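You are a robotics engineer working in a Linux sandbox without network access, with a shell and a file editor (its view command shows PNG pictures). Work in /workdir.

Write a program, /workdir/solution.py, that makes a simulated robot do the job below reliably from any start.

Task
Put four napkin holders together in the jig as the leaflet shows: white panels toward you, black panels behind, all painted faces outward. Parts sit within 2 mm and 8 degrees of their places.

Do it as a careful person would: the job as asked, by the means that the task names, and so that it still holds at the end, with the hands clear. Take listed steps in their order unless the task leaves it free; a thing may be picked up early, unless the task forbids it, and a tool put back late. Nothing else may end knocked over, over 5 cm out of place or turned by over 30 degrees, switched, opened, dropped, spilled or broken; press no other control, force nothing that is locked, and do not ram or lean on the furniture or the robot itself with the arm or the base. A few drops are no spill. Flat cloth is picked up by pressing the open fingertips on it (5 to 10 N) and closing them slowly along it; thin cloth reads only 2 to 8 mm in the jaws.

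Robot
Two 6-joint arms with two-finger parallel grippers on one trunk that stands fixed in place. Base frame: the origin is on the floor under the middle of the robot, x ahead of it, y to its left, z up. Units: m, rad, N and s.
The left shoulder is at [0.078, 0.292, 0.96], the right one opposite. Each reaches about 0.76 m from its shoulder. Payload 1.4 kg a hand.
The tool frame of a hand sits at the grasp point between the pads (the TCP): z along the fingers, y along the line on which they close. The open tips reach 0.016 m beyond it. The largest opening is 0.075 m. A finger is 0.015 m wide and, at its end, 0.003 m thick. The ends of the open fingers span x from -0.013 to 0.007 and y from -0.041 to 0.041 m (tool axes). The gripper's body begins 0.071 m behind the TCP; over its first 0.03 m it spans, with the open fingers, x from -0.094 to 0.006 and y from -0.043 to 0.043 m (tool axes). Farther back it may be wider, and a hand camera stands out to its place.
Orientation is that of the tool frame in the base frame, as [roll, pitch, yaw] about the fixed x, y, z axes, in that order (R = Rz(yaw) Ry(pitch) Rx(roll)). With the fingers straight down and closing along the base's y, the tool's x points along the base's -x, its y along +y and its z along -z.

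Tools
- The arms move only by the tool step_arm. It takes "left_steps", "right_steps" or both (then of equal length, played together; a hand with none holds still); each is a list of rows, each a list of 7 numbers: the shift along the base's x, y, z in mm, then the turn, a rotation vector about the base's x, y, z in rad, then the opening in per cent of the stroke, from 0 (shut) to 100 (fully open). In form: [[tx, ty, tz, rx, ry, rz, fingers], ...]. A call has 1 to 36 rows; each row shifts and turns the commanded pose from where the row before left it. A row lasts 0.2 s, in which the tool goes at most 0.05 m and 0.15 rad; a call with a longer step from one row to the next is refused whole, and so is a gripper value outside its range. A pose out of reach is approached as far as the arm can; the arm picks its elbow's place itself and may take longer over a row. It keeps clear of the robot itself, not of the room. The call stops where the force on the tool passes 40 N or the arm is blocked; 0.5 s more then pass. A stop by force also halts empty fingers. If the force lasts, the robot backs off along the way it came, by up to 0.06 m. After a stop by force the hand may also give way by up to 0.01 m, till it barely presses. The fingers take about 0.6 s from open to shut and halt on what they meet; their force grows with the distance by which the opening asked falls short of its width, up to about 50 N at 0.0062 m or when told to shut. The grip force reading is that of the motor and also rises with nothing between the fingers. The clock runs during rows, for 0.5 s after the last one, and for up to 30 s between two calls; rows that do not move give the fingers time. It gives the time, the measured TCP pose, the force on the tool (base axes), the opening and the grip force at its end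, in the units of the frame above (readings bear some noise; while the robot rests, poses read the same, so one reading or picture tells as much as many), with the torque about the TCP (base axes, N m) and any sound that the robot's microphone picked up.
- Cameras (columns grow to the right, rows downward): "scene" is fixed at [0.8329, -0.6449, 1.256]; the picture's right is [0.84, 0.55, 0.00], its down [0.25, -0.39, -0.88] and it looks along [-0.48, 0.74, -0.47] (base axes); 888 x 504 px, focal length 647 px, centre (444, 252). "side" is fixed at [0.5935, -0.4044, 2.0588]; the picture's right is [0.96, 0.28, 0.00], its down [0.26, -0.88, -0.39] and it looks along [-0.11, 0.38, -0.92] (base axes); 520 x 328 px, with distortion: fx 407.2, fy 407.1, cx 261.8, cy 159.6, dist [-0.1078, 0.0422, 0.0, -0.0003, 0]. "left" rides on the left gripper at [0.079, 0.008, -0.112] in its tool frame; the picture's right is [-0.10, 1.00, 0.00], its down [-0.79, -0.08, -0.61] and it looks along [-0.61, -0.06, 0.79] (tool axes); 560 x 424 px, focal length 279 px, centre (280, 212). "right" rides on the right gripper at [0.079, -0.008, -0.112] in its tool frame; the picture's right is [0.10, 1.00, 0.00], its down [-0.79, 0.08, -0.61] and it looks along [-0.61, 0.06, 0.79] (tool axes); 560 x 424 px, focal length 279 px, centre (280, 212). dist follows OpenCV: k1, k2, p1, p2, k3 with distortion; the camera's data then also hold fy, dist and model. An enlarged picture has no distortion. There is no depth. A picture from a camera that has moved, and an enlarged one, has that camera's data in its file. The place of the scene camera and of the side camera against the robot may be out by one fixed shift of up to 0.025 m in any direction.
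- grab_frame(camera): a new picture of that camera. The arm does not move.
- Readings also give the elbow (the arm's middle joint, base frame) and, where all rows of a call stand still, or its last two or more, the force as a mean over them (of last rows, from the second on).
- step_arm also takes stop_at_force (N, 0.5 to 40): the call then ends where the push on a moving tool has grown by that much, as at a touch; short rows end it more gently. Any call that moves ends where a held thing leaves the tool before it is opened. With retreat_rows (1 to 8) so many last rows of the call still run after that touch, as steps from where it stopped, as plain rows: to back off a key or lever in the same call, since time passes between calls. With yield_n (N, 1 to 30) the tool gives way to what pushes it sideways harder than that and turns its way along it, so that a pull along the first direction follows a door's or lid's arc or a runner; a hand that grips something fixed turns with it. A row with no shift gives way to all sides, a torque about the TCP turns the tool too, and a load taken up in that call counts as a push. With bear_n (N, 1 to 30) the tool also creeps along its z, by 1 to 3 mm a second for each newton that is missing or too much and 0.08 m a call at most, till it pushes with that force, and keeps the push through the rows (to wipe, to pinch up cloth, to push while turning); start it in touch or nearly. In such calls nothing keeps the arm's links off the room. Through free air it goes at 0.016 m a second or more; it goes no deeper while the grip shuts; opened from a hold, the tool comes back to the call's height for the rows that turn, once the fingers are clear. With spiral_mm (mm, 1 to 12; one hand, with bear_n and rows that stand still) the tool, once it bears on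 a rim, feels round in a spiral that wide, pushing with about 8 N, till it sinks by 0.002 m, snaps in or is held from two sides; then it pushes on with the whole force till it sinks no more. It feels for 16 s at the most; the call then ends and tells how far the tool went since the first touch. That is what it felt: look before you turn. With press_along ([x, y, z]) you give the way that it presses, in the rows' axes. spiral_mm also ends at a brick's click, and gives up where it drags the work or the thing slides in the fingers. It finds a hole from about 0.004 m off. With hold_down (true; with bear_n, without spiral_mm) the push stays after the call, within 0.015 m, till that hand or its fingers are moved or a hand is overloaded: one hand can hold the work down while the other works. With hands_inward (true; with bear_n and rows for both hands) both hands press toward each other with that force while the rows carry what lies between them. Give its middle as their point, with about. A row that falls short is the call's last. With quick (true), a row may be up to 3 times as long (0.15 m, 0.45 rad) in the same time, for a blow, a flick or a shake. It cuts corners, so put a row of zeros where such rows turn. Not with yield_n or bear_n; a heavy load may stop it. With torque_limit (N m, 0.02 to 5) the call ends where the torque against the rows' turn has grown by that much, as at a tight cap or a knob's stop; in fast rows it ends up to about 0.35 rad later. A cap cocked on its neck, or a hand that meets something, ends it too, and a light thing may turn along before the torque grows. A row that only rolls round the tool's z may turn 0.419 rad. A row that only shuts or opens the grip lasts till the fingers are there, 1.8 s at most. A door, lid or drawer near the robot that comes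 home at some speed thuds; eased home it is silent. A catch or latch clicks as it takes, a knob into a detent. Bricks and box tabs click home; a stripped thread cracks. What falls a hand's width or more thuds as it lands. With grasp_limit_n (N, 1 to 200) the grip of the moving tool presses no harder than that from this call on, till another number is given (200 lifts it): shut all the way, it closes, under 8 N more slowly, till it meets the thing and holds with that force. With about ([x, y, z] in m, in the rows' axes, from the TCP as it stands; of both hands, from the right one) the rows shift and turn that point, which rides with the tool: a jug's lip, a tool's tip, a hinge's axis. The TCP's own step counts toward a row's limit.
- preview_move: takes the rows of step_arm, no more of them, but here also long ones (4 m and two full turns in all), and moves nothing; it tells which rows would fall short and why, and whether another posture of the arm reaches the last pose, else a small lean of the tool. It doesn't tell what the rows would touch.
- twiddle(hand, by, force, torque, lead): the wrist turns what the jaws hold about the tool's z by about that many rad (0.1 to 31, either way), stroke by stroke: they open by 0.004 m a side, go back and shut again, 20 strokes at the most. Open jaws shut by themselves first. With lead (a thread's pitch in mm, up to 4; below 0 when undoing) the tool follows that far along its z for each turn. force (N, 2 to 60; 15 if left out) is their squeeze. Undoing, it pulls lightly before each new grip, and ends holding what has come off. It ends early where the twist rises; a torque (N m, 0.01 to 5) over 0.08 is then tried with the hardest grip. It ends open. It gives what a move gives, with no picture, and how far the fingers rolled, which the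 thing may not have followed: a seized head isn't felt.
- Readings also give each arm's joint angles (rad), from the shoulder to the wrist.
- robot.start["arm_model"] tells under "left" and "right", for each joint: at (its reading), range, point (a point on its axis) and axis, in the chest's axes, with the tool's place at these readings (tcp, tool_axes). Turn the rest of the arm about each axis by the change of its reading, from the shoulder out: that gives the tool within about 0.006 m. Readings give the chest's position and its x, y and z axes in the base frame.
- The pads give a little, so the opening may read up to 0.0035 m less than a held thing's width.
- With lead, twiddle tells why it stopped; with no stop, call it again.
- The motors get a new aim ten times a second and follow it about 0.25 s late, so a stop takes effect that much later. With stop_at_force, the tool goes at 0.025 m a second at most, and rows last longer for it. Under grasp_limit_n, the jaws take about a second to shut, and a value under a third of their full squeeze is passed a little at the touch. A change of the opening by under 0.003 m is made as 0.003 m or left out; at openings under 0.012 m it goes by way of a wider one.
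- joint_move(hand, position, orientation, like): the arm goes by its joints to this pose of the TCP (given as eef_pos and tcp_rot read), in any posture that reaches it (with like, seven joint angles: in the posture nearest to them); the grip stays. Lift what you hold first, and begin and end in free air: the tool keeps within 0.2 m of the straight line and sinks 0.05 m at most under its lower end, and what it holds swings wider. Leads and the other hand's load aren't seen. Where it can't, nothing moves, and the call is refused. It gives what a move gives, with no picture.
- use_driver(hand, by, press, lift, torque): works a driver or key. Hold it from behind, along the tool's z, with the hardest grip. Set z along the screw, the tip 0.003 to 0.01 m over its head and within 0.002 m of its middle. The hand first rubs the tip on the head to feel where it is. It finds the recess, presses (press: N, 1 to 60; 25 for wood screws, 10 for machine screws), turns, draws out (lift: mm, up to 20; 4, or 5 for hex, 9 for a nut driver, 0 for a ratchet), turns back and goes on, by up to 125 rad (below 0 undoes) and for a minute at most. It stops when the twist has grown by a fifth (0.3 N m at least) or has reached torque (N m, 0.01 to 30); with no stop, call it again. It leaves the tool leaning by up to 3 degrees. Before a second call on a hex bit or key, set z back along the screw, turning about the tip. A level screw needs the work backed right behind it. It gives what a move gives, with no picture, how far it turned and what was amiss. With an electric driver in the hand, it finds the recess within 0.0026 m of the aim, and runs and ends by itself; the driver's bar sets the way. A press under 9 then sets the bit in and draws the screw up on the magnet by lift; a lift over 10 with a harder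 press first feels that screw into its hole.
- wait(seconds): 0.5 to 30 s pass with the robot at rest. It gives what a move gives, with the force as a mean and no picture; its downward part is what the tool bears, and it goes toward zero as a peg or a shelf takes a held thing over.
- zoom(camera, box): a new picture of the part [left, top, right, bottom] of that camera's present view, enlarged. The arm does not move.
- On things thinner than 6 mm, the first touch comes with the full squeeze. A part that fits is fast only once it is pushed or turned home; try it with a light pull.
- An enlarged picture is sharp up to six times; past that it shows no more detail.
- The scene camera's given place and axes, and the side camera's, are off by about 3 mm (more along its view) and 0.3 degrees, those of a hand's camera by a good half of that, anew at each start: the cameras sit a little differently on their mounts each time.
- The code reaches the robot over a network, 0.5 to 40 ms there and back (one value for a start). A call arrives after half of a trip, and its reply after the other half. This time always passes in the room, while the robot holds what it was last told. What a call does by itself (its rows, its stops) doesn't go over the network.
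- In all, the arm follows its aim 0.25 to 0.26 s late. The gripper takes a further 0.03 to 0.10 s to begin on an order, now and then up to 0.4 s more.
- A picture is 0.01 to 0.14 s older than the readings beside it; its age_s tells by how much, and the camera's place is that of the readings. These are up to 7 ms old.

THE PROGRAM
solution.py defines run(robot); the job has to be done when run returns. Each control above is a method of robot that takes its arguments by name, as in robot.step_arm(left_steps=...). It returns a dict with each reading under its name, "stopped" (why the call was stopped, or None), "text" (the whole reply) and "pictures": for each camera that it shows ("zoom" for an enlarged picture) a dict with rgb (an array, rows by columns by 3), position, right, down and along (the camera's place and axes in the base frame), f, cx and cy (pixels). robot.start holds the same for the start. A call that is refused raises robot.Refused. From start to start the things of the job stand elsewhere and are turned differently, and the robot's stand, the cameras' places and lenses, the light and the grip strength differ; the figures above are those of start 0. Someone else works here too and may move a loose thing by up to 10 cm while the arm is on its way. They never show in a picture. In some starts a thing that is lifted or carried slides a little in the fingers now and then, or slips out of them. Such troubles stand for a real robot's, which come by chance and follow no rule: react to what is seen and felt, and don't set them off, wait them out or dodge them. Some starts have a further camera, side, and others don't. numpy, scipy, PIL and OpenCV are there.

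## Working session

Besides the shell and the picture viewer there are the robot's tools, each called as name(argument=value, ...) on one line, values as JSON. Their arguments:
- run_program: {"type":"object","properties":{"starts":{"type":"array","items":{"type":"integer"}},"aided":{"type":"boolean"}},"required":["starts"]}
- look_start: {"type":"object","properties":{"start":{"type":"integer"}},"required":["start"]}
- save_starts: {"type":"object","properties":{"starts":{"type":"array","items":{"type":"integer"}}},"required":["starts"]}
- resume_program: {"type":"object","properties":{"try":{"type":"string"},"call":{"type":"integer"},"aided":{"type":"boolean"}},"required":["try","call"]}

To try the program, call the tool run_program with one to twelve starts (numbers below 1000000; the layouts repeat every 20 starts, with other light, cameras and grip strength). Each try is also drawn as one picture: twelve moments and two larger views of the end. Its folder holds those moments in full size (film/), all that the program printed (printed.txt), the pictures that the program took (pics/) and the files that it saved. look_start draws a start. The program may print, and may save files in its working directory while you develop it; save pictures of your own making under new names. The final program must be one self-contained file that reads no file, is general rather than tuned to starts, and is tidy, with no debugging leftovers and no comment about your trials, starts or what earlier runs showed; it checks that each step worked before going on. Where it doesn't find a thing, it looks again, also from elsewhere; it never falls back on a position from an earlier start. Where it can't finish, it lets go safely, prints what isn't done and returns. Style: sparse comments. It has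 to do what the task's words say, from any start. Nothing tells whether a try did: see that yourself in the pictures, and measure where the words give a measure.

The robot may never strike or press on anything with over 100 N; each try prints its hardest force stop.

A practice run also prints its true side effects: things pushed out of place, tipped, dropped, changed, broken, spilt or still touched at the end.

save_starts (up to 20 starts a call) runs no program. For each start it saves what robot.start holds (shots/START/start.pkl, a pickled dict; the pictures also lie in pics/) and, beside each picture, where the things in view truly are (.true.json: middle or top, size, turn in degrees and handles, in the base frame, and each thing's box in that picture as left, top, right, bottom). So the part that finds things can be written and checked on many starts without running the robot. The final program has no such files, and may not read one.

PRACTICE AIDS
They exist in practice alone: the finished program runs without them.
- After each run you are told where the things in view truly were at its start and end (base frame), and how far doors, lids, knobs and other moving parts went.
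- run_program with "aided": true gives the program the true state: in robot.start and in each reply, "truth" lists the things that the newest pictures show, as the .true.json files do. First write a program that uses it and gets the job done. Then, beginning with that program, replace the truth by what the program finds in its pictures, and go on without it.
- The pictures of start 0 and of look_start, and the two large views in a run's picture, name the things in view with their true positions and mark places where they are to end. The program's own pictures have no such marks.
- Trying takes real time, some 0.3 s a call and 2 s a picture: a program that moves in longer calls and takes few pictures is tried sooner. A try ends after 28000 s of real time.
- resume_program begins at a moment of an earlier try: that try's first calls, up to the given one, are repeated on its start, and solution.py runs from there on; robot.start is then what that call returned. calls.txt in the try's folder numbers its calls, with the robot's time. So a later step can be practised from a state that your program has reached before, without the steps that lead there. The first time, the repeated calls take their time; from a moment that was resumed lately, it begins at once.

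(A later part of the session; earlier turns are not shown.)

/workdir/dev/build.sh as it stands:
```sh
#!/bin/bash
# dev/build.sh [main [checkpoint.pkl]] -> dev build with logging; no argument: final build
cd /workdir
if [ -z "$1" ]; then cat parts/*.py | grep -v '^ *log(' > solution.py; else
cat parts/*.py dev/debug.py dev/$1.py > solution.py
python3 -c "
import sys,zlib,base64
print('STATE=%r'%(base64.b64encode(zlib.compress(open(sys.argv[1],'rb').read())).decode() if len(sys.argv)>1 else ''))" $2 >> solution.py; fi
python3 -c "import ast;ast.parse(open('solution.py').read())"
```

run_program(starts=[420,421,422,423,424,425,426,427,428,429])

```text
start 420: the program ran to its end; ended at 1261 s after 705 calls; force stops 0; side effects: none; picture: runs/062_start420/film.png
truly, at the start (base frame, m): white panel middle [0.257, 0.229, 0.783], turned -45.0 degrees; white panel middle [0.291, 0.262, 0.783], turned -45.0 degrees; white panel middle [0.324, 0.296, 0.783], turned -45.0 degrees; white panel middle [0.358, 0.33, 0.783], turned -45.0 degrees; white base middle [0.36, 0.429, 0.743], turned 169.0 degrees; white base middle [0.436, 0.22, 0.759], turned -88.0 degrees; black panel middle [0.582, -0.097, 0.783], turned -45.0 degrees; black panel middle [0.616, -0.063, 0.783], turned -45.0 degrees; black panel middle [0.649, -0.029, 0.783], turned -45.0 degrees; black panel middle [0.683, 0.005, 0.783], turned -45.0 degrees; white base middle [0.533, 0.041, 0.759], turned 179.0 degrees; white base middle [0.547, -0.182, 0.743], turned -30.0 degrees
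truly, at the end (base frame, m): white panel middle [0.443, 0.181, 0.789], turned -45.0 degrees; white panel middle [0.534, 0.089, 0.789], turned -45.0 degrees; white panel middle [0.378, 0.116, 0.789], turned -45.0 degrees; white panel middle [0.469, 0.024, 0.789], turned -45.0 degrees; white base middle [0.457, 0.195, 0.755], turned 135.0 degrees; white base middle [0.392, 0.13, 0.755], turned -45.0 degrees; black panel middle [0.498, 0.053, 0.789], turned 135.0 degrees; black panel middle [0.407, 0.144, 0.789], turned 135.0 degrees; black panel middle [0.563, 0.118, 0.789], turned 135.0 degrees; black panel middle [0.472, 0.209, 0.789], turned 135.0 degrees; white base middle [0.483, 0.038, 0.755], turned 135.0 degrees; white base middle [0.548, 0.103, 0.755], turned -45.0 degrees
The four napkin holders are put together.

start 421: the program ran to its end; ended at 977 s after 626 calls; force stops 0; side effects: none; picture: runs/062_start421/film.png
truly, at the start (base frame, m): white panel middle [0.393, -0.07, 0.783], turned -90.0 degrees; white panel middle [0.441, -0.07, 0.783], turned -90.0 degrees; white panel middle [0.489, -0.07, 0.783], turned -90.0 degrees; white panel middle [0.537, -0.07, 0.783], turned -90.0 degrees; white base middle [0.411, -0.213, 0.759], turned 137.0 degrees; white base middle [0.588, -0.099, 0.743], turned 98.0 degrees; black panel middle [0.392, -0.53, 0.783], turned -90.0 degrees; black panel middle [0.44, -0.53, 0.783], turned -90.0 degrees; black panel middle [0.488, -0.53, 0.783], turned -90.0 degrees; black panel middle [0.536, -0.53, 0.783], turned -90.0 degrees; white base middle [0.311, -0.54, 0.743], turned -110.0 degrees; white base middle [0.512, -0.364, 0.759], turned -156.0 degrees
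truly, at the end (base frame, m): white panel middle [0.491, -0.236, 0.789], turned -90.0 degrees; white panel middle [0.49, -0.364, 0.789], turned -90.0 degrees; white panel middle [0.399, -0.236, 0.789], turned -90.0 degrees; white panel middle [0.399, -0.363, 0.789], turned -90.0 degrees; white base middle [0.419, -0.364, 0.755], turned 90.0 degrees; white base middle [0.51, -0.364, 0.755], turned -90.0 degrees; black panel middle [0.439, -0.363, 0.789], turned 90.0 degrees; black panel middle [0.44, -0.236, 0.789], turned 90.0 degrees; black panel middle [0.531, -0.364, 0.789], turned 90.0 degrees; black panel middle [0.531, -0.235, 0.789], turned 90.0 degrees; white base middle [0.511, -0.236, 0.755], turned 90.0 degrees; white base middle [0.42, -0.236, 0.755], turned -90.0 degrees
The four napkin holders are put together.

start 422: the program ran to its end; ended at 1670 s after 962 calls; force stops 2, the hardest at 40 N; side effects: none; picture: runs/062_start422/film.png
truly, at the start (base frame, m): white panel middle [0.257, 0.158, 0.783], turned -45.0 degrees; white panel middle [0.291, 0.192, 0.783], turned -45.0 degrees; white panel middle [0.324, 0.226, 0.783], turned -45.0 degrees; white panel middle [0.358, 0.26, 0.783], turned -45.0 degrees; white base middle [0.437, 0.162, 0.759], turned -116.0 degrees; white base middle [0.354, 0.347, 0.743], turned -23.0 degrees; black panel middle [0.582, -0.168, 0.783], turned -45.0 degrees; black panel middle [0.616, -0.134, 0.783], turned -45.0 degrees; black panel middle [0.65, -0.1, 0.783], turned -45.0 degrees; black panel middle [0.683, -0.066, 0.783], turned -45.0 degrees; white base middle [0.559, -0.26, 0.743], turned -125.0 degrees; white base middle [0.72, -0.305, 0.756], turned -87.0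 degrees; leaflet middle [0.688, 0.185, 0.873], turned -52.0 degrees
truly, at the end (base frame, m): white panel middle [0.444, 0.109, 0.789], turned -45.0 degrees; white panel middle [0.534, 0.019, 0.789], turned -45.0 degrees; white panel middle [0.379, 0.045, 0.789], turned -45.0 degrees; white panel middle [0.469, -0.046, 0.789], turned -45.0 degrees; white base middle [0.393, 0.059, 0.755], turned 135.0 degrees; white base middle [0.457, 0.123, 0.755], turned -45.0 degrees; black panel middle [0.498, -0.018, 0.789], turned 135.0 degrees; black panel middle [0.407, 0.073, 0.789], turned 135.0 degrees; black panel middle [0.562, 0.048, 0.789], turned 135.0 degrees; black panel middle [0.472, 0.137, 0.789], turned 135.0 degrees; white base middle [0.483, -0.032, 0.755], turned 135.0 degrees; white base middle [0.548, 0.033, 0.755], turned -45.0 degrees
The four napkin holders are put together.

start 423: the program ran to its end; ended at 1316 s after 720 calls; force stops 0; side effects: none; picture: runs/062_start423/film.png
truly, at the start (base frame, m): white panel middle [0.257, 0.158, 0.783], turned -45.0 degrees; white panel middle [0.291, 0.192, 0.783], turned -45.0 degrees; white panel middle [0.324, 0.226, 0.783], turned -45.0 degrees; white panel middle [0.358, 0.26, 0.783], turned -45.0 degrees; white base middle [0.307, 0.026, 0.753], turned 76.0 degrees; white base middle [0.284, 0.385, 0.751], turned 110.0 degrees; black panel middle [0.582, -0.168, 0.783], turned -45.0 degrees; black panel middle [0.616, -0.134, 0.783], turned -45.0 degrees; black panel middle [0.65, -0.1, 0.783], turned -45.0 degrees; black panel middle [0.683, -0.066, 0.783], turned -45.0 degrees; white base middle [0.472, -0.026, 0.759], turned 69.0 degrees; white base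 middle [0.495, -0.203, 0.743], turned 119.0 degrees; leaflet middle [0.663, 0.278, 0.873], turned -29.0 degrees
truly, at the end (base frame, m): white panel middle [0.444, 0.109, 0.789], turned -44.0 degrees; white panel middle [0.534, 0.018, 0.789], turned -45.0 degrees; white panel middle [0.378, 0.044, 0.789], turned -45.0 degrees; white panel middle [0.469, -0.047, 0.789], turned -45.0 degrees; white base middle [0.458, 0.124, 0.755], turned 136.0 degrees; white base middle [0.548, 0.033, 0.755], turned -45.0 degrees; black panel middle [0.498, -0.018, 0.789], turned 135.0 degrees; black panel middle [0.407, 0.073, 0.789], turned 135.0 degrees; black panel middle [0.563, 0.047, 0.789], turned 135.0 degrees; black panel middle [0.472, 0.138, 0.789], turned 136.0 degrees; white base middle [0.392, 0.058, 0.755], turned 135.0 degrees; white base middle [0.483, -0.032, 0.755], turned -45.0 degrees
The four napkin holders are put together.

start 424: the program ran to its end; ended at 1211 s after 671 calls; force stops 0; side effects: none; picture: runs/062_start424/film.png
truly, at the start (base frame, m): white panel middle [0.257, 0.158, 0.783], turned -45.0 degrees; white panel middle [0.291, 0.192, 0.783], turned -45.0 degrees; white panel middle [0.324, 0.226, 0.783], turned -45.0 degrees; white panel middle [0.358, 0.26, 0.783], turned -45.0 degrees; white base middle [0.375, 0.072, 0.759], turned -50.0 degrees; white base middle [0.315, 0.405, 0.743], turned -137.0 degrees; black panel middle [0.582, -0.168, 0.783], turned -45.0 degrees; black panel middle [0.616, -0.134, 0.783], turned -45.0 degrees; black panel middle [0.65, -0.1, 0.783], turned -45.0 degrees; black panel middle [0.683, -0.066, 0.783], turned -45.0 degrees; white base middle [0.505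, -0.034, 0.758], turned 169.0 degrees; white base middle [0.549, -0.263, 0.743], turned 103.0 degrees; leaflet middle [0.704, 0.226, 0.873], turned -55.0 degrees
truly, at the end (base frame, m): white panel middle [0.444, 0.11, 0.789], turned -45.0 degrees; white panel middle [0.533, 0.02, 0.789], turned -45.0 degrees; white panel middle [0.379, 0.044, 0.789], turned -45.0 degrees; white panel middle [0.469, -0.047, 0.789], turned -45.0 degrees; white base middle [0.393, 0.058, 0.755], turned -45.0 degrees; white base middle [0.458, 0.124, 0.755], turned 135.0 degrees; black panel middle [0.498, -0.018, 0.789], turned 135.0 degrees; black panel middle [0.407, 0.072, 0.789], turned 135.0 degrees; black panel middle [0.562, 0.048, 0.789], turned 135.0 degrees; black panel middle [0.472, 0.139, 0.789], turned 135.0 degrees; white base middle [0.483, -0.032, 0.755], turned 135.0 degrees; white base middle [0.548, 0.034, 0.755], turned 135.0 degrees
The four napkin holders are put together.

start 425: the program ran to its end; ended at 1418 s after 787 calls; force stops 0; side effects: none; picture: runs/062_start425/film.png
truly, at the start (base frame, m): white panel middle [0.221, 0.193, 0.783], turned -45.0 degrees; white panel middle [0.255, 0.227, 0.783], turned -45.0 degrees; white panel middle [0.289, 0.261, 0.783], turned -45.0 degrees; white panel middle [0.323, 0.295, 0.783], turned -45.0 degrees; white base middle [0.314, 0.396, 0.743], turned 119.0 degrees; white base middle [0.202, 0.379, 0.758], turned -47.0 degrees; black panel middle [0.546, -0.133, 0.783], turned -45.0 degrees; black panel middle [0.58, -0.099, 0.783], turned -45.0 degrees; black panel middle [0.614, -0.065, 0.783], turned -45.0 degrees; black panel middle [0.648, -0.031, 0.783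], turned -45.0 degrees; white base middle [0.483, 0.052, 0.759], turned 167.0 degrees; white base middle [0.501, -0.219, 0.743], turned 51.0 degrees; leaflet middle [0.694, 0.184, 0.873], turned -55.0 degrees
truly, at the end (base frame, m): white panel middle [0.408, 0.145, 0.789], turned -45.0 degrees; white panel middle [0.344, 0.08, 0.789], turned -45.0 degrees; white panel middle [0.499, 0.054, 0.789], turned -46.0 degrees; white panel middle [0.433, -0.011, 0.789], turned -45.0 degrees; white base middle [0.358, 0.094, 0.755], turned 135.0 degrees; white base middle [0.513, 0.068, 0.755], turned -45.0 degrees; black panel middle [0.462, 0.017, 0.789], turned 135.0 degrees; black panel middle [0.372, 0.108, 0.789], turned 135.0 degrees; black panel middle [0.528, 0.083, 0.789], turned 134.0 degrees; black panel middle [0.437, 0.173, 0.789], turned 135.0 degrees; white base middle [0.423, 0.159, 0.755], turned 135.0 degrees; white base middle [0.448, 0.003, 0.755], turned -45.0 degrees
The four napkin holders are put together.

start 426: the program ran to its end; ended at 1611 s after 910 calls; force stops 0; side effects: none; picture: runs/062_start426/film.png
truly, at the start (base frame, m): white panel middle [0.257, 0.158, 0.783], turned -45.0 degrees; white panel middle [0.291, 0.192, 0.783], turned -45.0 degrees; white panel middle [0.325, 0.226, 0.783], turned -45.0 degrees; white panel middle [0.358, 0.26, 0.783], turned -45.0 degrees; white base middle [0.277, 0.419, 0.743], turned 151.0 degrees; white base middle [0.238, 0.344, 0.758], turned -47.0 degrees; black panel middle [0.582, -0.168, 0.783], turned -45.0 degrees; black panel middle [0.616, -0.134, 0.783], turned -45.0 degrees; black panel middle [0.649, -0.1, 0.783], turned -45.0 degrees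; black panel middle [0.683, -0.066, 0.783], turned -45.0 degrees; white base middle [0.667, -0.25, 0.756], turned 142.0 degrees; white base middle [0.487, -0.169, 0.743], turned -145.0 degrees; leaflet middle [0.567, 0.269, 0.873], turned -51.0 degrees
truly, at the end (base frame, m): white panel middle [0.444, 0.11, 0.789], turned -45.0 degrees; white panel middle [0.535, 0.019, 0.789], turned -45.0 degrees; white panel middle [0.379, 0.044, 0.789], turned -45.0 degrees; white panel middle [0.469, -0.047, 0.789], turned -45.0 degrees; white base middle [0.393, 0.059, 0.755], turned 135.0 degrees; white base middle [0.458, 0.124, 0.755], turned -45.0 degrees; black panel middle [0.498, -0.018, 0.789], turned 135.0 degrees; black panel middle [0.408, 0.073, 0.789], turned 135.0 degrees; black panel middle [0.563, 0.047, 0.789], turned 135.0 degrees; black panel middle [0.473, 0.139, 0.789], turned 135.0 degrees; white base middle [0.549, 0.033, 0.755], turned 135.0 degrees; white base middle [0.483, -0.032, 0.755], turned 135.0 degrees; leaflet middle [0.567, 0.269, 0.873], turned -51.0 degrees
The four napkin holders are put together.

start 427: the program ran to its end; ended at 1402 s after 872 calls; force stops 0; side effects: none; picture: runs/062_start427/film.png
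truly, at the start (base frame, m): white panel middle [0.393, -0.07, 0.783], turned -90.0 degrees; white panel middle [0.441, -0.07, 0.783], turned -90.0 degrees; white panel middle [0.489, -0.07, 0.783], turned -90.0 degrees; white panel middle [0.537, -0.07, 0.783], turned -90.0 degrees; white base middle [0.602, 0.063, 0.743], turned -112.0 degrees; white base middle [0.511, 0.075, 0.758], turned -92.0 degrees; black panel middle [0.392, -0.53, 0.783], turned -90.0 degrees; black panel middle [0.44, -0.53, 0.783], turned -90.0 degrees; black panel middle [0.488, -0.53, 0.783], turned -90.0 degrees; black panel middle [0.536, -0.53, 0.783], turned -90.0 degrees; white base middle [0.415, -0.758, 0.751], turned -91.0 degrees; white base middle [0.59, -0.693, 0.751], turned -169.0 degrees
truly, at the end (base frame, m): white panel middle [0.49, -0.236, 0.789], turned -90.0 degrees; white panel middle [0.49, -0.364, 0.789], turned -90.0 degrees; white panel middle [0.399, -0.236, 0.789], turned -90.0 degrees; white panel middle [0.399, -0.363, 0.789], turned -90.0 degrees; white base middle [0.511, -0.364, 0.755], turned -90.0 degrees; white base middle [0.42, -0.236, 0.755], turned -90.0 degrees; black panel middle [0.439, -0.364, 0.789], turned 90.0 degrees; black panel middle [0.44, -0.236, 0.789], turned 90.0 degrees; black panel middle [0.531, -0.364, 0.789], turned 90.0 degrees; black panel middle [0.531, -0.236, 0.789], turned 90.0 degrees; white base middle [0.511, -0.236, 0.755], turned 90.0 degrees; white base middle [0.419, -0.364, 0.755], turned 90.0 degrees
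The four napkin holders are put together.

start 428: the program ran to its end; ended at 843 s after 437 calls; force stops 0; side effects: none; picture: runs/062_start428/film.png
truly, at the start (base frame, m): white panel middle [0.221, 0.193, 0.783], turned -45.0 degrees; white panel middle [0.255, 0.227, 0.783], turned -45.0 degrees; white panel middle [0.289, 0.261, 0.783], turned -45.0 degrees; white panel middle [0.323, 0.295, 0.783], turned -45.0 degrees; white base middle [0.307, 0.067, 0.757], turned -162.0 degrees; white base middle [0.302, 0.396, 0.743], turned -46.0 degrees; black panel middle [0.546, -0.132, 0.783], turned -45.0 degrees; black panel middle [0.58, -0.098, 0.783], turned -45.0 degrees; black panel middle [0.614, -0.064, 0.783], turned -45.0 degrees; black panel middle [0.648, -0.031, 0.783], turned -45.0 degrees; white base middle [0.443, 0.033, 0.759], turned 170.0 degrees; white base middle [0.731, -0.105, 0.757], turned -145.0 degrees; leaflet middle [0.591, 0.261, 0.873], turned -50.0 degrees
truly, at the end (base frame, m): white panel middle [0.221, 0.193, 0.783], turned -45.0 degrees; white panel middle [0.255, 0.227, 0.783], turned -45.0 degrees; white panel middle [0.289, 0.261, 0.783], turned -45.0 degrees; white panel middle [0.323, 0.295, 0.783], turned -45.0 degrees; white base middle [0.357, 0.094, 0.755], turned 135.0 degrees; white base middle [0.448, 0.004, 0.755], turned -45.0 degrees; black panel middle [0.546, -0.132, 0.783], turned -45.0 degrees; black panel middle [0.58, -0.098, 0.783], turned -45.0 degrees; black panel middle [0.614, -0.064, 0.783], turned -45.0 degrees; black panel middle [0.648, -0.031, 0.783], turned -45.0 degrees; white base middle [0.422, 0.159, 0.755], turned 135.0 degrees; white base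 middle [0.747, -0.055, 0.751], turned -104.0 degrees; leaflet middle [0.591, 0.261, 0.873], turned -50.0 degrees
Stopped: a base part lies out of reach.
Not done: back right base, back left black, back right black, back left white, back right white, front left black, front right black, front left white, front right white.

start 429: the program ran to its end; ended at 1518 s after 818 calls; force stops 0; side effects: none; picture: runs/062_start429/film.png
truly, at the start (base frame, m): white panel middle [0.257, 0.158, 0.783], turned -45.0 degrees; white panel middle [0.291, 0.192, 0.783], turned -45.0 degrees; white panel middle [0.325, 0.226, 0.783], turned -45.0 degrees; white panel middle [0.358, 0.26, 0.783], turned -45.0 degrees; white base middle [0.329, 0.384, 0.743], turned -72.0 degrees; white base middle [0.397, 0.09, 0.759], turned 140.0 degrees; black panel middle [0.582, -0.168, 0.783], turned -45.0 degrees; black panel middle [0.616, -0.134, 0.783], turned -45.0 degrees; black panel middle [0.649, -0.1, 0.783], turned -45.0 degrees; black panel middle [0.683, -0.066, 0.783], turned -45.0 degrees; white base middle [0.598, -0.015, 0.759], turned -125.0 degrees; white base middle [0.44, -0.157, 0.743], turned 51.0 degrees; leaflet middle [0.668, 0.261, 0.873], turned -48.0 degrees
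truly, at the end (base frame, m): white panel middle [0.444, 0.109, 0.789], turned -45.0 degrees; white panel middle [0.535, 0.019, 0.789], turned -45.0 degrees; white panel middle [0.378, 0.044, 0.789], turned -45.0 degrees; white panel middle [0.469, -0.047, 0.789], turned -45.0 degrees; white base middle [0.458, 0.123, 0.755], turned 135.0 degrees; white base middle [0.393, 0.058, 0.755], turned 135.0 degrees; black panel middle [0.498, -0.018, 0.789], turned 135.0 degrees; black panel middle [0.407, 0.072, 0.789], turned 135.0 degrees; black panel middle [0.563, 0.048, 0.789], turned 135.0 degrees; black panel middle [0.472, 0.138, 0.789], turned 135.0 degrees; white base middle [0.483, -0.032, 0.755], turned 135.0 degrees; white base middle [0.549, 0.033, 0.755], turned -45.0 degrees
The four napkin holders are put together.
```

View /workdir/runs/062_start428/film.png

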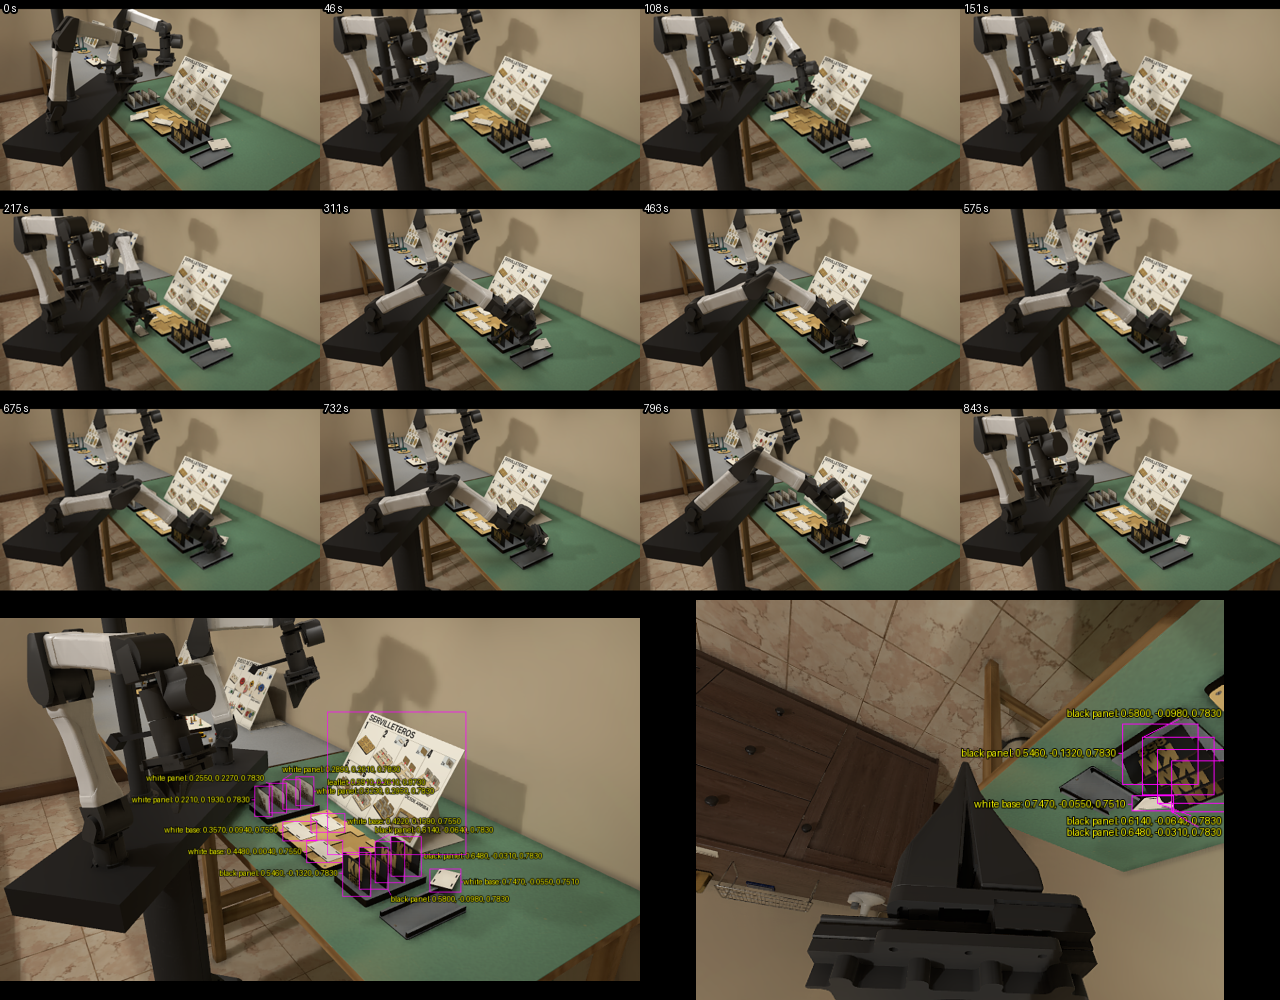

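```bash
cd /workdir; wc -l runs/062_start428/calls.txt; sed -n '1,3p;150,175p' runs/062_start428/calls.txt | cut -c1-200; grep -n -i "stop" runs/062_start422/calls.txt | grep -iv "stop_at" | head -5 | cut -c1-300; cat dev/main_b.py; cat dev/main_t.py; df -h /workdir | tail -1
```

```text
437 runs/062_start428/calls.txt
1 0.8 s grab_frame
2 5.6 s step_arm
3 11.3 s step_arm
150 254.8 s step_arm
151 256.5 s step_arm
152 264.3 s step_arm
153 268.2 s step_arm
154 268.3 s grab_frame
155 268.5 s zoom
156 270.5 s step_arm
157 270.5 s zoom
158 272.0 s step_arm
159 272.0 s zoom
160 272.9 s step_arm
161 272.9 s zoom
162 274.4 s step_arm
163 274.4 s zoom
164 276.2 s step_arm
165 276.2 s zoom
166 277.1 s step_arm
167 277.1 s zoom
168 280.2 s step_arm
169 281.7 s step_arm
170 281.8 s grab_frame
171 288.1 s step_arm
172 288.1 s grab_frame
173 290.6 s step_arm
174 297.7 s step_arm
175 299.3 s step_arm
def run(robot):
    DUMP["fits"]=DUMPALL; ROBOT[0]=robot
    t=time.process_time()
    job=restore(STATE) if STATE else Job(robot); cell=job.cell
    try:
        if not STATE: cell.survey()
        job.steps=job.steps[:1]; Job.inspect=lambda s:True
        job.work()
        print("DONE")
    except Setback as e: print("GAVE UP",e)
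    except Exception: traceback.print_exc()
    if cell.rig: job.leave()
    print("cpu %.0f"%(time.process_time()-t), "setbacks:", SETBACKS)
DUMPALL=True
def run(robot):
    DUMP["fits"]=DUMPALL; ROBOT[0]=robot
    t=time.process_time()
    job=restore(STATE) if STATE else Job(robot); cell=job.cell
    try:
        if not STATE: cell.survey()
        job.work()
        print("DONE")
    except Setback as e: print("GAVE UP",e)
    except Exception: traceback.print_exc()
    if cell.rig: job.leave()
    print("cpu %.0f"%(time.process_time()-t), "setbacks:", SETBACKS)
DUMPALL=True
/dev/vda        252G   18G   64G  22% /
```

```bash
cd /workdir && dev/build.sh main_b && cat dev/lg.sh && sed -n 1,200p dev/debug.py | cut -c1-220
```

```text
#!/bin/bash
# dev/lg.sh run pattern [from_call to_call] [width]
sed -e 's/  */ /g' -e 's/\[ /[/g' -e 's/ \]/]/g' -e 's/np.float64//g' $1/log.txt | awk -v a=${3:-0} -v b=${4:-99999} '{c=substr($2,2)+0; if(c>=a&&c<=b)print}' | grep -E "$2" | cut -c1-${5:-160}

# ---- dev only
import pickle, time, sys, traceback
np.set_printoptions(precision=2, suppress=True, linewidth=170)
U = np.repeat([1000, 1 / DEG], 3)
LOG = open("log.txt", "w"); CLOCK = [0, 0]; NPIC = [0]; DUMP = dict(fits=False)
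SETBACKS = []
def log(*a):
    if a[0] == "SETBACK": SETBACKS.append("c%d %s" % (CLOCK[1], str(a[1])[:60]))
    print("%6.1f c%d" % tuple(CLOCK), *a, file=LOG, flush=True)
def six(T): return gap(np.eye(4), T) * U
def draw(view, targets, scene):
    im = np.clip(view.rgb[..., ::-1], 0, 255).astype(np.uint8).copy()
    e = Edges(view, targets, scene, 3, 7)
    if len(e.points):
        for p, a, b in zip(e.pixels, *e.peaks()):
            cv2.circle(im, tuple(np.rint(p * 16).astype(int)), 16, (255, 255, 0) if b > .3 and abs(a) < 1 else (0, 0, 255), -1, cv2.LINE_AA, 4)
    if view.covers:
        g = np.stack(np.meshgrid(np.arange(0, view.size[0], 4.), np.arange(0, view.size[1], 4.)), -1)
        for c in cv2.findContours((view.cast(g, view.covers)[2] >= 0).astype(np.uint8), cv2.RETR_LIST, cv2.CHAIN_APPROX_SIMPLE)[0]:
            cv2.polylines(im, [(c * 4).astype(np.int32)], True, (255, 0, 255), 1)
    return im
def dump(view, targets, scene, tag=""):
    NPIC[0] += 1; cv2.imwrite("o%03d.jpg" % NPIC[0], draw(view, targets, scene)); return "o%03d" % NPIC[0]
_fit_camera, _fit_body, _note, _shoot = fit_camera, fit_body, Cell.note, Cell.shoot
def fit_camera(view, targets, scene, prior):
    views = [view]; T = view.T; r = _fit_camera(view, targets, scene, prior)
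    log("  cam", views[0].name, "%.2f %d" % (r.share, r.count), gap(T, views[0].T) * U, dump(views[0], targets, scene) if DUMP["fits"] or r.share < .5 else ""); return r
def fit_body(views, body, scene, prior):
    T = body.T; r = _fit_body(views, body, scene, prior); sc = scene if body in scene else scene + [body]
    if hasattr(body, "kind"):
        with open("f%04d.pkl" % (NPIC[0] + 1), "wb") as f: _P(f).dump((views, [v.covers for v in views], body, T, scene, prior, r.share, r.count))
    log("  fit", getattr(body, "kind", "-"), [v.name for v in views], "%.2f %d" % (r.share, r.count), "moved", gap(T, body.T) * U, "at", six(body.T), *([dump(v, [body], sc) for v in views] if DUMP["fits"] else [])); retu
def note(self, reply):
    CLOCK[0] = reply["time_s"]; CLOCK[1] += 1; self.reply = reply
    if reply["stopped"]: log("  STOP", reply["stopped"][:150])
    _note(self, reply)
def shoot(self, camera, box=None):
    CLOCK[1] += 1; v = _shoot(self, camera, box); v.name = camera[0] + str(CLOCK[1]) + ("z" if box is not None else ""); return v
Cell.note, Cell.shoot, View.name = note, shoot, "start"
_step = Arm.step
def step(self, rows, **o):
    T = self.tool if self.cell.rig else np.eye(4); rows = np.array(rows); r = _step(self, rows, **o); R = self.cell.rig.floor()[:3, :3] if self.cell.rig else np.eye(3); p = self.cell.reply
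    log(" ", self.side[0], len(rows), "cmd", (np.kron(np.eye(2), R) @ rows.sum(0) * U).round(1), "got", (gap(T, self.tool if self.cell.rig else T) * U).round(1), "F", (R @ p[self.side + "_ft_force"]).round(), "open %.1f"
Arm.step = step
def _step2(self, rows, **o):
    r = step(self, rows, **o)
    if "bear_n" in o: log("  TEXT", self.cell.reply["text"].split("time_s")[0][:330].replace("\n", " "), "...", self.cell.reply["text"][-200:].replace("\n", " "))
    return r
Arm.step = _step2
class _P(pickle.Pickler):
    def persistent_id(self, o):
        if (isinstance(o, type) or o is _noview) and globals().get(o.__name__) is o and o.__module__ == View.__module__: return o.__name__
        return "robot" if o is ROBOT[0] else None
    def reducer_override(self, o):
        if isinstance(o, View): return (_noview, ({k: v for k, v in o.__dict__.items() if k not in ("rgb", "covers")},))
        return NotImplemented
def _noview(d):
    v = View.__new__(View); v.__dict__.update(d); v.covers = []; v.rgb = np.zeros((v.size[1], v.size[0], 3), np.float32); return v
class _U(pickle.Unpickler):
    def persistent_load(self, k): return ROBOT[0] if k == "robot" else globals()[k]
ROBOT = [None]
def checkpoint(job):
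    reply = job.cell.__dict__.pop("reply", None)
    with open("k%04d.pkl" % CLOCK[1], "wb") as f: _P(f).dump((job, list(CLOCK)))
    job.cell.reply = reply; log("CHECKPOINT")
def restore(text):
    import base64, io, zlib
    job, CLOCK[:] = _U(io.BytesIO(zlib.decompress(base64.b64decode(text)))).load(); job.cell.__dict__.setdefault("hints", 0 * job.cell.unseen)
    job.walls = [p for p in job.places if p.pocket]; job.__dict__.setdefault("doubt", False); job.plan.__dict__.setdefault("tried", []); job.cell.station.solids = station_solids()
    for p in job.places: p.__dict__.setdefault("alarms", 0)
    job.cell.__dict__.setdefault("keep_out", job.cell.leaflet if job.cell.leaflet.solids[0].high[0] > .3 else None)
    return job
def _wrap(cls, name):
    f = getattr(cls, name)
    def g(self, *a, **k):
        checkpoint(self); log(name.upper(), *[getattr(x, "side", getattr(x, "kind", "")) for x in a]); return f(self, *a, **k)
    setattr(cls, name, g)
for _n in ("pick", "insert", "hand_over", "lay_down", "drag", "inspect", "right"):
    if hasattr(Job, _n): _wrap(Job, _n)
```

run_program(starts=[428])

```text
start 428: the program ran to its end; ended at 1638 s after 301 calls; force stops 0; side effects: none; picture: runs/063_start428/film.png
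truly, at the start (base frame, m): white panel middle [0.221, 0.193, 0.783], turned -45.0 degrees; white panel middle [0.255, 0.227, 0.783], turned -45.0 degrees; white panel middle [0.289, 0.261, 0.783], turned -45.0 degrees; white panel middle [0.323, 0.295, 0.783], turned -45.0 degrees; white base middle [0.307, 0.067, 0.757], turned -162.0 degrees; white base middle [0.302, 0.396, 0.743], turned -46.0 degrees; black panel middle [0.546, -0.132, 0.783], turned -45.0 degrees; black panel middle [0.58, -0.098, 0.783], turned -45.0 degrees; black panel middle [0.614, -0.064, 0.783], turned -45.0 degrees; black panel middle [0.648, -0.031, 0.783], turned -45.0 degrees; white base middle [0.443, 0.033, 0.759], turned 170.0 degrees; white base middle [0.731, -0.105, 0.757], turned -145.0 degrees; leaflet middle [0.591, 0.261, 0.873], turned -50.0 degrees
truly, at the end (base frame, m): white panel middle [0.221, 0.193, 0.783], turned -45.0 degrees; white panel middle [0.255, 0.227, 0.783], turned -45.0 degrees; white panel middle [0.289, 0.261, 0.783], turned -45.0 degrees; white panel middle [0.323, 0.295, 0.783], turned -45.0 degrees; white base middle [0.307, 0.067, 0.757], turned -162.0 degrees; white base middle [0.302, 0.396, 0.743], turned -46.0 degrees; black panel middle [0.546, -0.132, 0.783], turned -45.0 degrees; black panel middle [0.58, -0.098, 0.783], turned -45.0 degrees; black panel middle [0.614, -0.064, 0.783], turned -45.0 degrees; black panel middle [0.648, -0.031, 0.783], turned -45.0 degrees; white base middle [0.443, 0.033, 0.759], turned 170.0 degrees; white base middle [0.731, -0.105, 0.757], turned -145.0 degrees; leaflet middle [0.591, 0.261, 0.873], turned -50.0 degrees
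GAVE UP a base part is not to be found
cpu 619 setbacks: ['c62 a base part is not to be found', 'c101 a base part is not to be found', 'c136 a base part is not to be found', 'c184 a base part is not to be found', 'c243 a base part is not to be found', 'c300 a base part is not to be found']
```

```bash
cd /workdir && dev/lg.sh runs/063_start428 "fit base" 0 45 175 | head -70
```

```text
 11.3 c4 fit base ['r4'] 0.99 85 moved [-1.92 -1.28 0.4 1.63 0.49 0.39] at [40.14 -27.95 21.4 1.73 -0.02 35.39] o011
 11.3 c4 fit base ['r4'] 1.00 86 moved [-0.12 -0.1 0.77 -0.25 0.23 -0.18] at [40.01 -28.04 22.17 1.55 0.28 35.21] o012
 11.3 c4 fit base ['r4'] 1.00 117 moved [0.54 -0.65 0.41 14.43 3.33 -0.9] at [-79.88 -100.21 21.41 14.71 -5.21 63.72] o013
 11.3 c4 fit base ['r4'] 1.00 117 moved [0.09 -0.12 0.13 -0.09 0.84 0.2] at [-79.78 -100.33 21.53 15.11 -4.39 63.81] o014
 11.3 c4 fit base ['r4'] 1.00 86 moved [0.02 -0.04 0. -0. 0. 0.06] at [40.03 -28.08 22.17 1.55 0.28 35.27] o015
 11.3 c4 fit base ['r4'] 1.00 116 moved [0.04 0.16 0.02 -0.02 0.01 -0.02] at [-79.85 -100.46 19.8 15.1 -4.37 63.78] o016
 11.3 c6 fit base ['r6'] 0.98 84 moved [-0.34 0.01 0.02 0.07 0.28 -0.11] at [39.69 -28.07 22.2 1.71 0.53 35.15] o031
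 11.3 c6 fit base ['r6'] 1.00 117 moved [-0.17 0.14 0.44 0.11 -0.38 -0.09] at [-80.02 -100.32 20.25 14.98 -4.78 63.74] o032
 11.3 c6 fit base ['r6'] 0.47 18 moved [-6.2 -4.82 6.19 2.49 -10.68 1.66] at [258.77 276.3 11.19 -2.83 -11.07 56.49] o033
 11.3 c6 fit base ['r6'] 0.36 16 moved [-0.24 0.76 0.69 -1.27 0.47 -0.57] at [258.53 277.06 11.89 -3.81 -10. 56.05] o034
 11.3 c6 fit base ['r6'] 0.99 85 moved [-0.03 0.04 0. 0. 0. 0.01] at [39.67 -28.03 22.2 1.71 0.53 35.16] o035
 11.3 c6 fit base ['r6'] 1.00 117 moved [0.03 0. 0.01 -0.01 0.01 0.] at [-80.02 -100.4 19.75 14.97 -4.77 63.75] o036
 34.5 c11 fit base ['l11'] 1.00 100 moved [-0.26 -0.41 0.78 0.8 -0.27 0.03] at [39.4 -28.44 22.98 2.4 0.03 35.2] o038
 34.5 c11 fit base ['l11'] 1.00 103 moved [0.14 -0.36 0.73 0.64 0.17 0.] at [-79.88 -100.76 20.48 15.64 -4.97 63.71] o039
 34.5 c11 fit base ['l11'] 0.52 16 moved [1.69 2.28 -0.19 -25.44 -11.13 1.38] at [250.37 270.45 4.81 -28.83 1.95 55.26] o040
 34.5 c11 fit base ['l11'] 0.52 16 moved [-0.1 0.08 -0.02 -1.39 -1.8 0.32] at [250.28 270.53 4.8 -31. 0.92 55.14] o041
 34.5 c11 fit base ['l11'] 1.00 100 moved [-0.03 0.03 0. 0. -0. 0.06] at [39.37 -28.41 22.98 2.4 0.03 35.26] o042
 34.5 c11 fit base ['l11'] 1.00 102 moved [-0.01 0.04 0.01 -0.02 0.01 -0.] at [-80.01 -100.88 19.75 15.63 -4.96 63.71] o043
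 34.5 c13 fit base ['l13'] 1.00 100 moved [-0.23 0.25 0.5 -1.17 -0.64 -0.07] at [39.14 -28.16 23.48 1.06 -0.24 35.2] o064
 34.5 c13 fit base ['l13'] 1.00 102 moved [0.23 0.5 0.88 0.17 0.23 0.05] at [-79.79 -100.38 20.62 15.91 -4.85 63.73] o065
 34.5 c13 fit base ['l13'] 1.00 100 moved [0.13 0.08 0.01 -0. -0. -0.09] at [39.68 -28.06 21.5 -0. -0. 35.11] o066
 34.5 c13 fit base ['l13'] 1.00 102 moved [-0.01 -0.16 0.01 -0.02 0. 0.05] at [-79.96 -100.75 19.64 15.9 -4.83 63.78] o067
 59.5 c19 fit base ['r19'] 0.00 0 moved [0. 0. 0. 0. 0. 0.] at [39.68 -28.06 21.5 -0. -0. 35.11] o070
 59.5 c19 fit base ['r19'] 0.00 0 moved [0. 0. 0. 0. 0. 0.] at [39.68 -28.06 21.5 -0. -0. 35.11] o071
 59.5 c19 fit base ['r19'] 0.00 0 moved [0. 0. 0. 0. 0. 0.] at [-79.96 -100.75 19.64 15.9 -4.83 63.78] o072
 59.5 c19 fit base ['r19'] 0.00 0 moved [0. 0. 0. 0. 0. 0.] at [-79.96 -100.75 19.64 15.9 -4.83 63.78] o073
 59.5 c19 fit base ['r19'] 0.00 0 moved [11.9 13.63 -26.35 0.1 14.94 4.84] at [359.73 95.04 -21.35 9.96 12.8 79.38] o074
 59.5 c19 fit base ['r19'] 0.00 0 moved [0. 0. 0. 0. 0. 0.] at [359.73 95.04 -21.35 9.96 12.8 79.38] o075
 75.7 c23 fit base ['l23'] 0.00 0 moved [0. 0. 0. 0. 0. 0.] at [39.68 -28.06 21.5 -0. -0. 35.11] o077
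 75.7 c23 fit base ['l23'] 0.00 0 moved [0. 0. 0. 0. 0. 0.] at [39.68 -28.06 21.5 -0. -0. 35.11] o078
 75.7 c23 fit base ['l23'] 0.00 0 moved [0. 0. 0. 0. 0. 0.] at [-79.96 -100.75 19.64 15.9 -4.83 63.78] o079
 75.7 c23 fit base ['l23'] 0.00 0 moved [0. 0. 0. 0. 0. 0.] at [-79.96 -100.75 19.64 15.9 -4.83 63.78] o080
 75.7 c23 fit base ['l23'] 1.00 86 moved [-0.72 -0.76 1.84 -0.06 0.14 -0.67] at [-315.86 128.76 6.84 -0.06 0.14 -0.67] o081
 75.7 c23 fit base ['l23'] 1.00 86 moved [-0.13 -0.22 0.31 0.36 0.15 0.02] at [-315.99 128.54 7.15 0.3 0.29 -0.65] o082
 75.7 c23 fit base ['l23'] 1.00 86 moved [0.18 0.05 0.01 0.01 -0. -0.06] at [-315.86 129.22 5.42 0.01 -0. -0.71] o083
 75.7 c23 fit base ['r19', 'l23'] 0.14 6 moved [0.3 -1.15 -0.37 -2.69 2. 0.89] at [-442.89 42.54 51.55 -24.72 99.12 36.69] o084 o085
 75.7 c23 fit base ['r19', 'l23'] 0.12 5 moved [-0.12 0.02 0.1 -0.19 -0.12 0.07] at [-443.01 42.57 51.65 -24.94 99.07 36.54] o086 o087
 75.7 c23 fit base ['r19', 'l23'] 0.08 4 moved [1.46 -2.83 -1.92 -4.08 -2.4 -0.49] at [-442.23 42.08 52.85 -2.05 98.58 95.12] o088 o089
 75.7 c23 fit base ['r19', 'l23'] 0.09 5 moved [0.14 -0.17 -0.15 -0.31 -0.31 -0.16] at [-442.1 41.9 52.7 -2.32 98.57 94.64] o090 o091
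 102.8 c28 fit base ['l28'] 1.00 41 moved [0.51 0.27 0.03 -0.81 -0.34 -0.01] at [40.2 -27.79 21.52 -0.89 -0.09 35.1] o093
 102.8 c28 fit base ['l28'] 0.00 0 moved [0. 0. 0. 0. 0. 0.] at [-79.96 -100.75 19.64 15.9 -4.83 63.78] o094
 102.8 c28 fit base ['l28'] 0.00 0 moved [0. 0. 0. 0. 0. 0.] at [-79.96 -100.75 19.64 15.9 -4.83 63.78] o095
 102.8 c28 fit base ['l28'] 0.00 0 moved [0. 0. 0. 0. 0. 0.] at [-315.86 129.22 5.42 0.01 -0. -0.71] o096
 102.8 c28 fit base ['l28'] 0.00 0 moved [0. 0. 0. 0. 0. 0.] at [-315.86 129.22 5.42 0.01 -0. -0.71] o097
 135.2 c32 fit base ['l32'] 0.00 0 moved [0. 0. 0. 0. 0. 0.] at [40.2 -27.79 21.52 -0.89 -0.09 35.1] o099
 135.2 c32 fit base ['l32'] 0.00 0 moved [0. 0. 0. 0. 0. 0.] at [40.2 -27.79 21.52 -0.89 -0.09 35.1] o100
 135.2 c32 fit base ['l32'] 0.00 0 moved [0. 0. 0. 0. 0. 0.] at [-79.96 -100.75 19.64 15.9 -4.83 63.78] o101
 135.2 c32 fit base ['l32'] 0.00 0 moved [0. 0. 0. 0. 0. 0.] at [-79.96 -100.75 19.64 15.9 -4.83 63.78] o102
 135.2 c32 fit base ['l32'] 1.00 78 moved [0.94 -0.7 1.3 0.47 0.48 -0.01] at [-314.92 128.52 6.71 0.48 0.48 -0.72] o103
 135.2 c32 fit base ['l32'] 1.00 79 moved [0.5 -0.07 0.01 0.01 0.01 -0.02] at [-315.24 128.72 5.48 0.01 0.01 -0.74] o104
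 164.9 c38 fit base ['r38'] 0.00 0 moved [0. 0. 0. 0. 0. 0.] at [40.2 -27.79 21.52 -0.89 -0.09 35.1] o106
 164.9 c38 fit base ['r38'] 0.00 0 moved [0. 0. 0. 0. 0. 0.] at [40.2 -27.79 21.52 -0.89 -0.09 35.1] o107
 164.9 c38 fit base ['r38'] 0.00 0 moved [0. 0. 0. 0. 0. 0.] at [-79.96 -100.75 19.64 15.9 -4.83 63.78] o108
 164.9 c38 fit base ['r38'] 0.00 0 moved [0. 0. 0. 0. 0. 0.] at [-79.96 -100.75 19.64 15.9 -4.83 63.78] o109
 164.9 c38 fit base ['r38'] 0.00 0 moved [0. 0. 0. 0. 0. 0.] at [-315.24 128.72 5.48 0.01 0.01 -0.74] o110
 164.9 c38 fit base ['r38'] 0.00 0 moved [0. 0. 0. 0. 0. 0.] at [-315.24 128.72 5.48 0.01 0.01 -0.74] o111
 197.3 c45 fit base ['l45'] 1.00 20 moved [-0.16 0.22 0.05 -0.1 -0.11 0.11] at [40.04 -27.57 21.57 -1.02 -0.17 35.21] o113
 197.3 c45 fit base ['l45'] 1.00 20 moved [-0.32 0.44 0.82 0.01 -0.53 0.23] at [39.88 -27.35 22.34 -1.04 -0.61 35.33] o114
 197.3 c45 fit base ['l45'] 0.00 0 moved [0. 0. 0. 0. 0. 0.] at [-79.96 -100.75 19.64 15.9 -4.83 63.78] o115
 197.3 c45 fit base ['l45'] 0.00 0 moved [0. 0. 0. 0. 0. 0.] at [-79.96 -100.75 19.64 15.9 -4.83 63.78] o116
 197.3 c45 fit base ['l45'] 1.00 52 moved [-0.5 0.08 0.54 0.2 0.24 0.05] at [-315.74 128.8 6.01 0.2 0.26 -0.69] o117
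 197.3 c45 fit base ['l45'] 1.00 52 moved [-0.03 -0.28 0. -0. 0.01 0.07] at [-316.46 128.51 5.52 -0. 0.01 -0.62] o118
```

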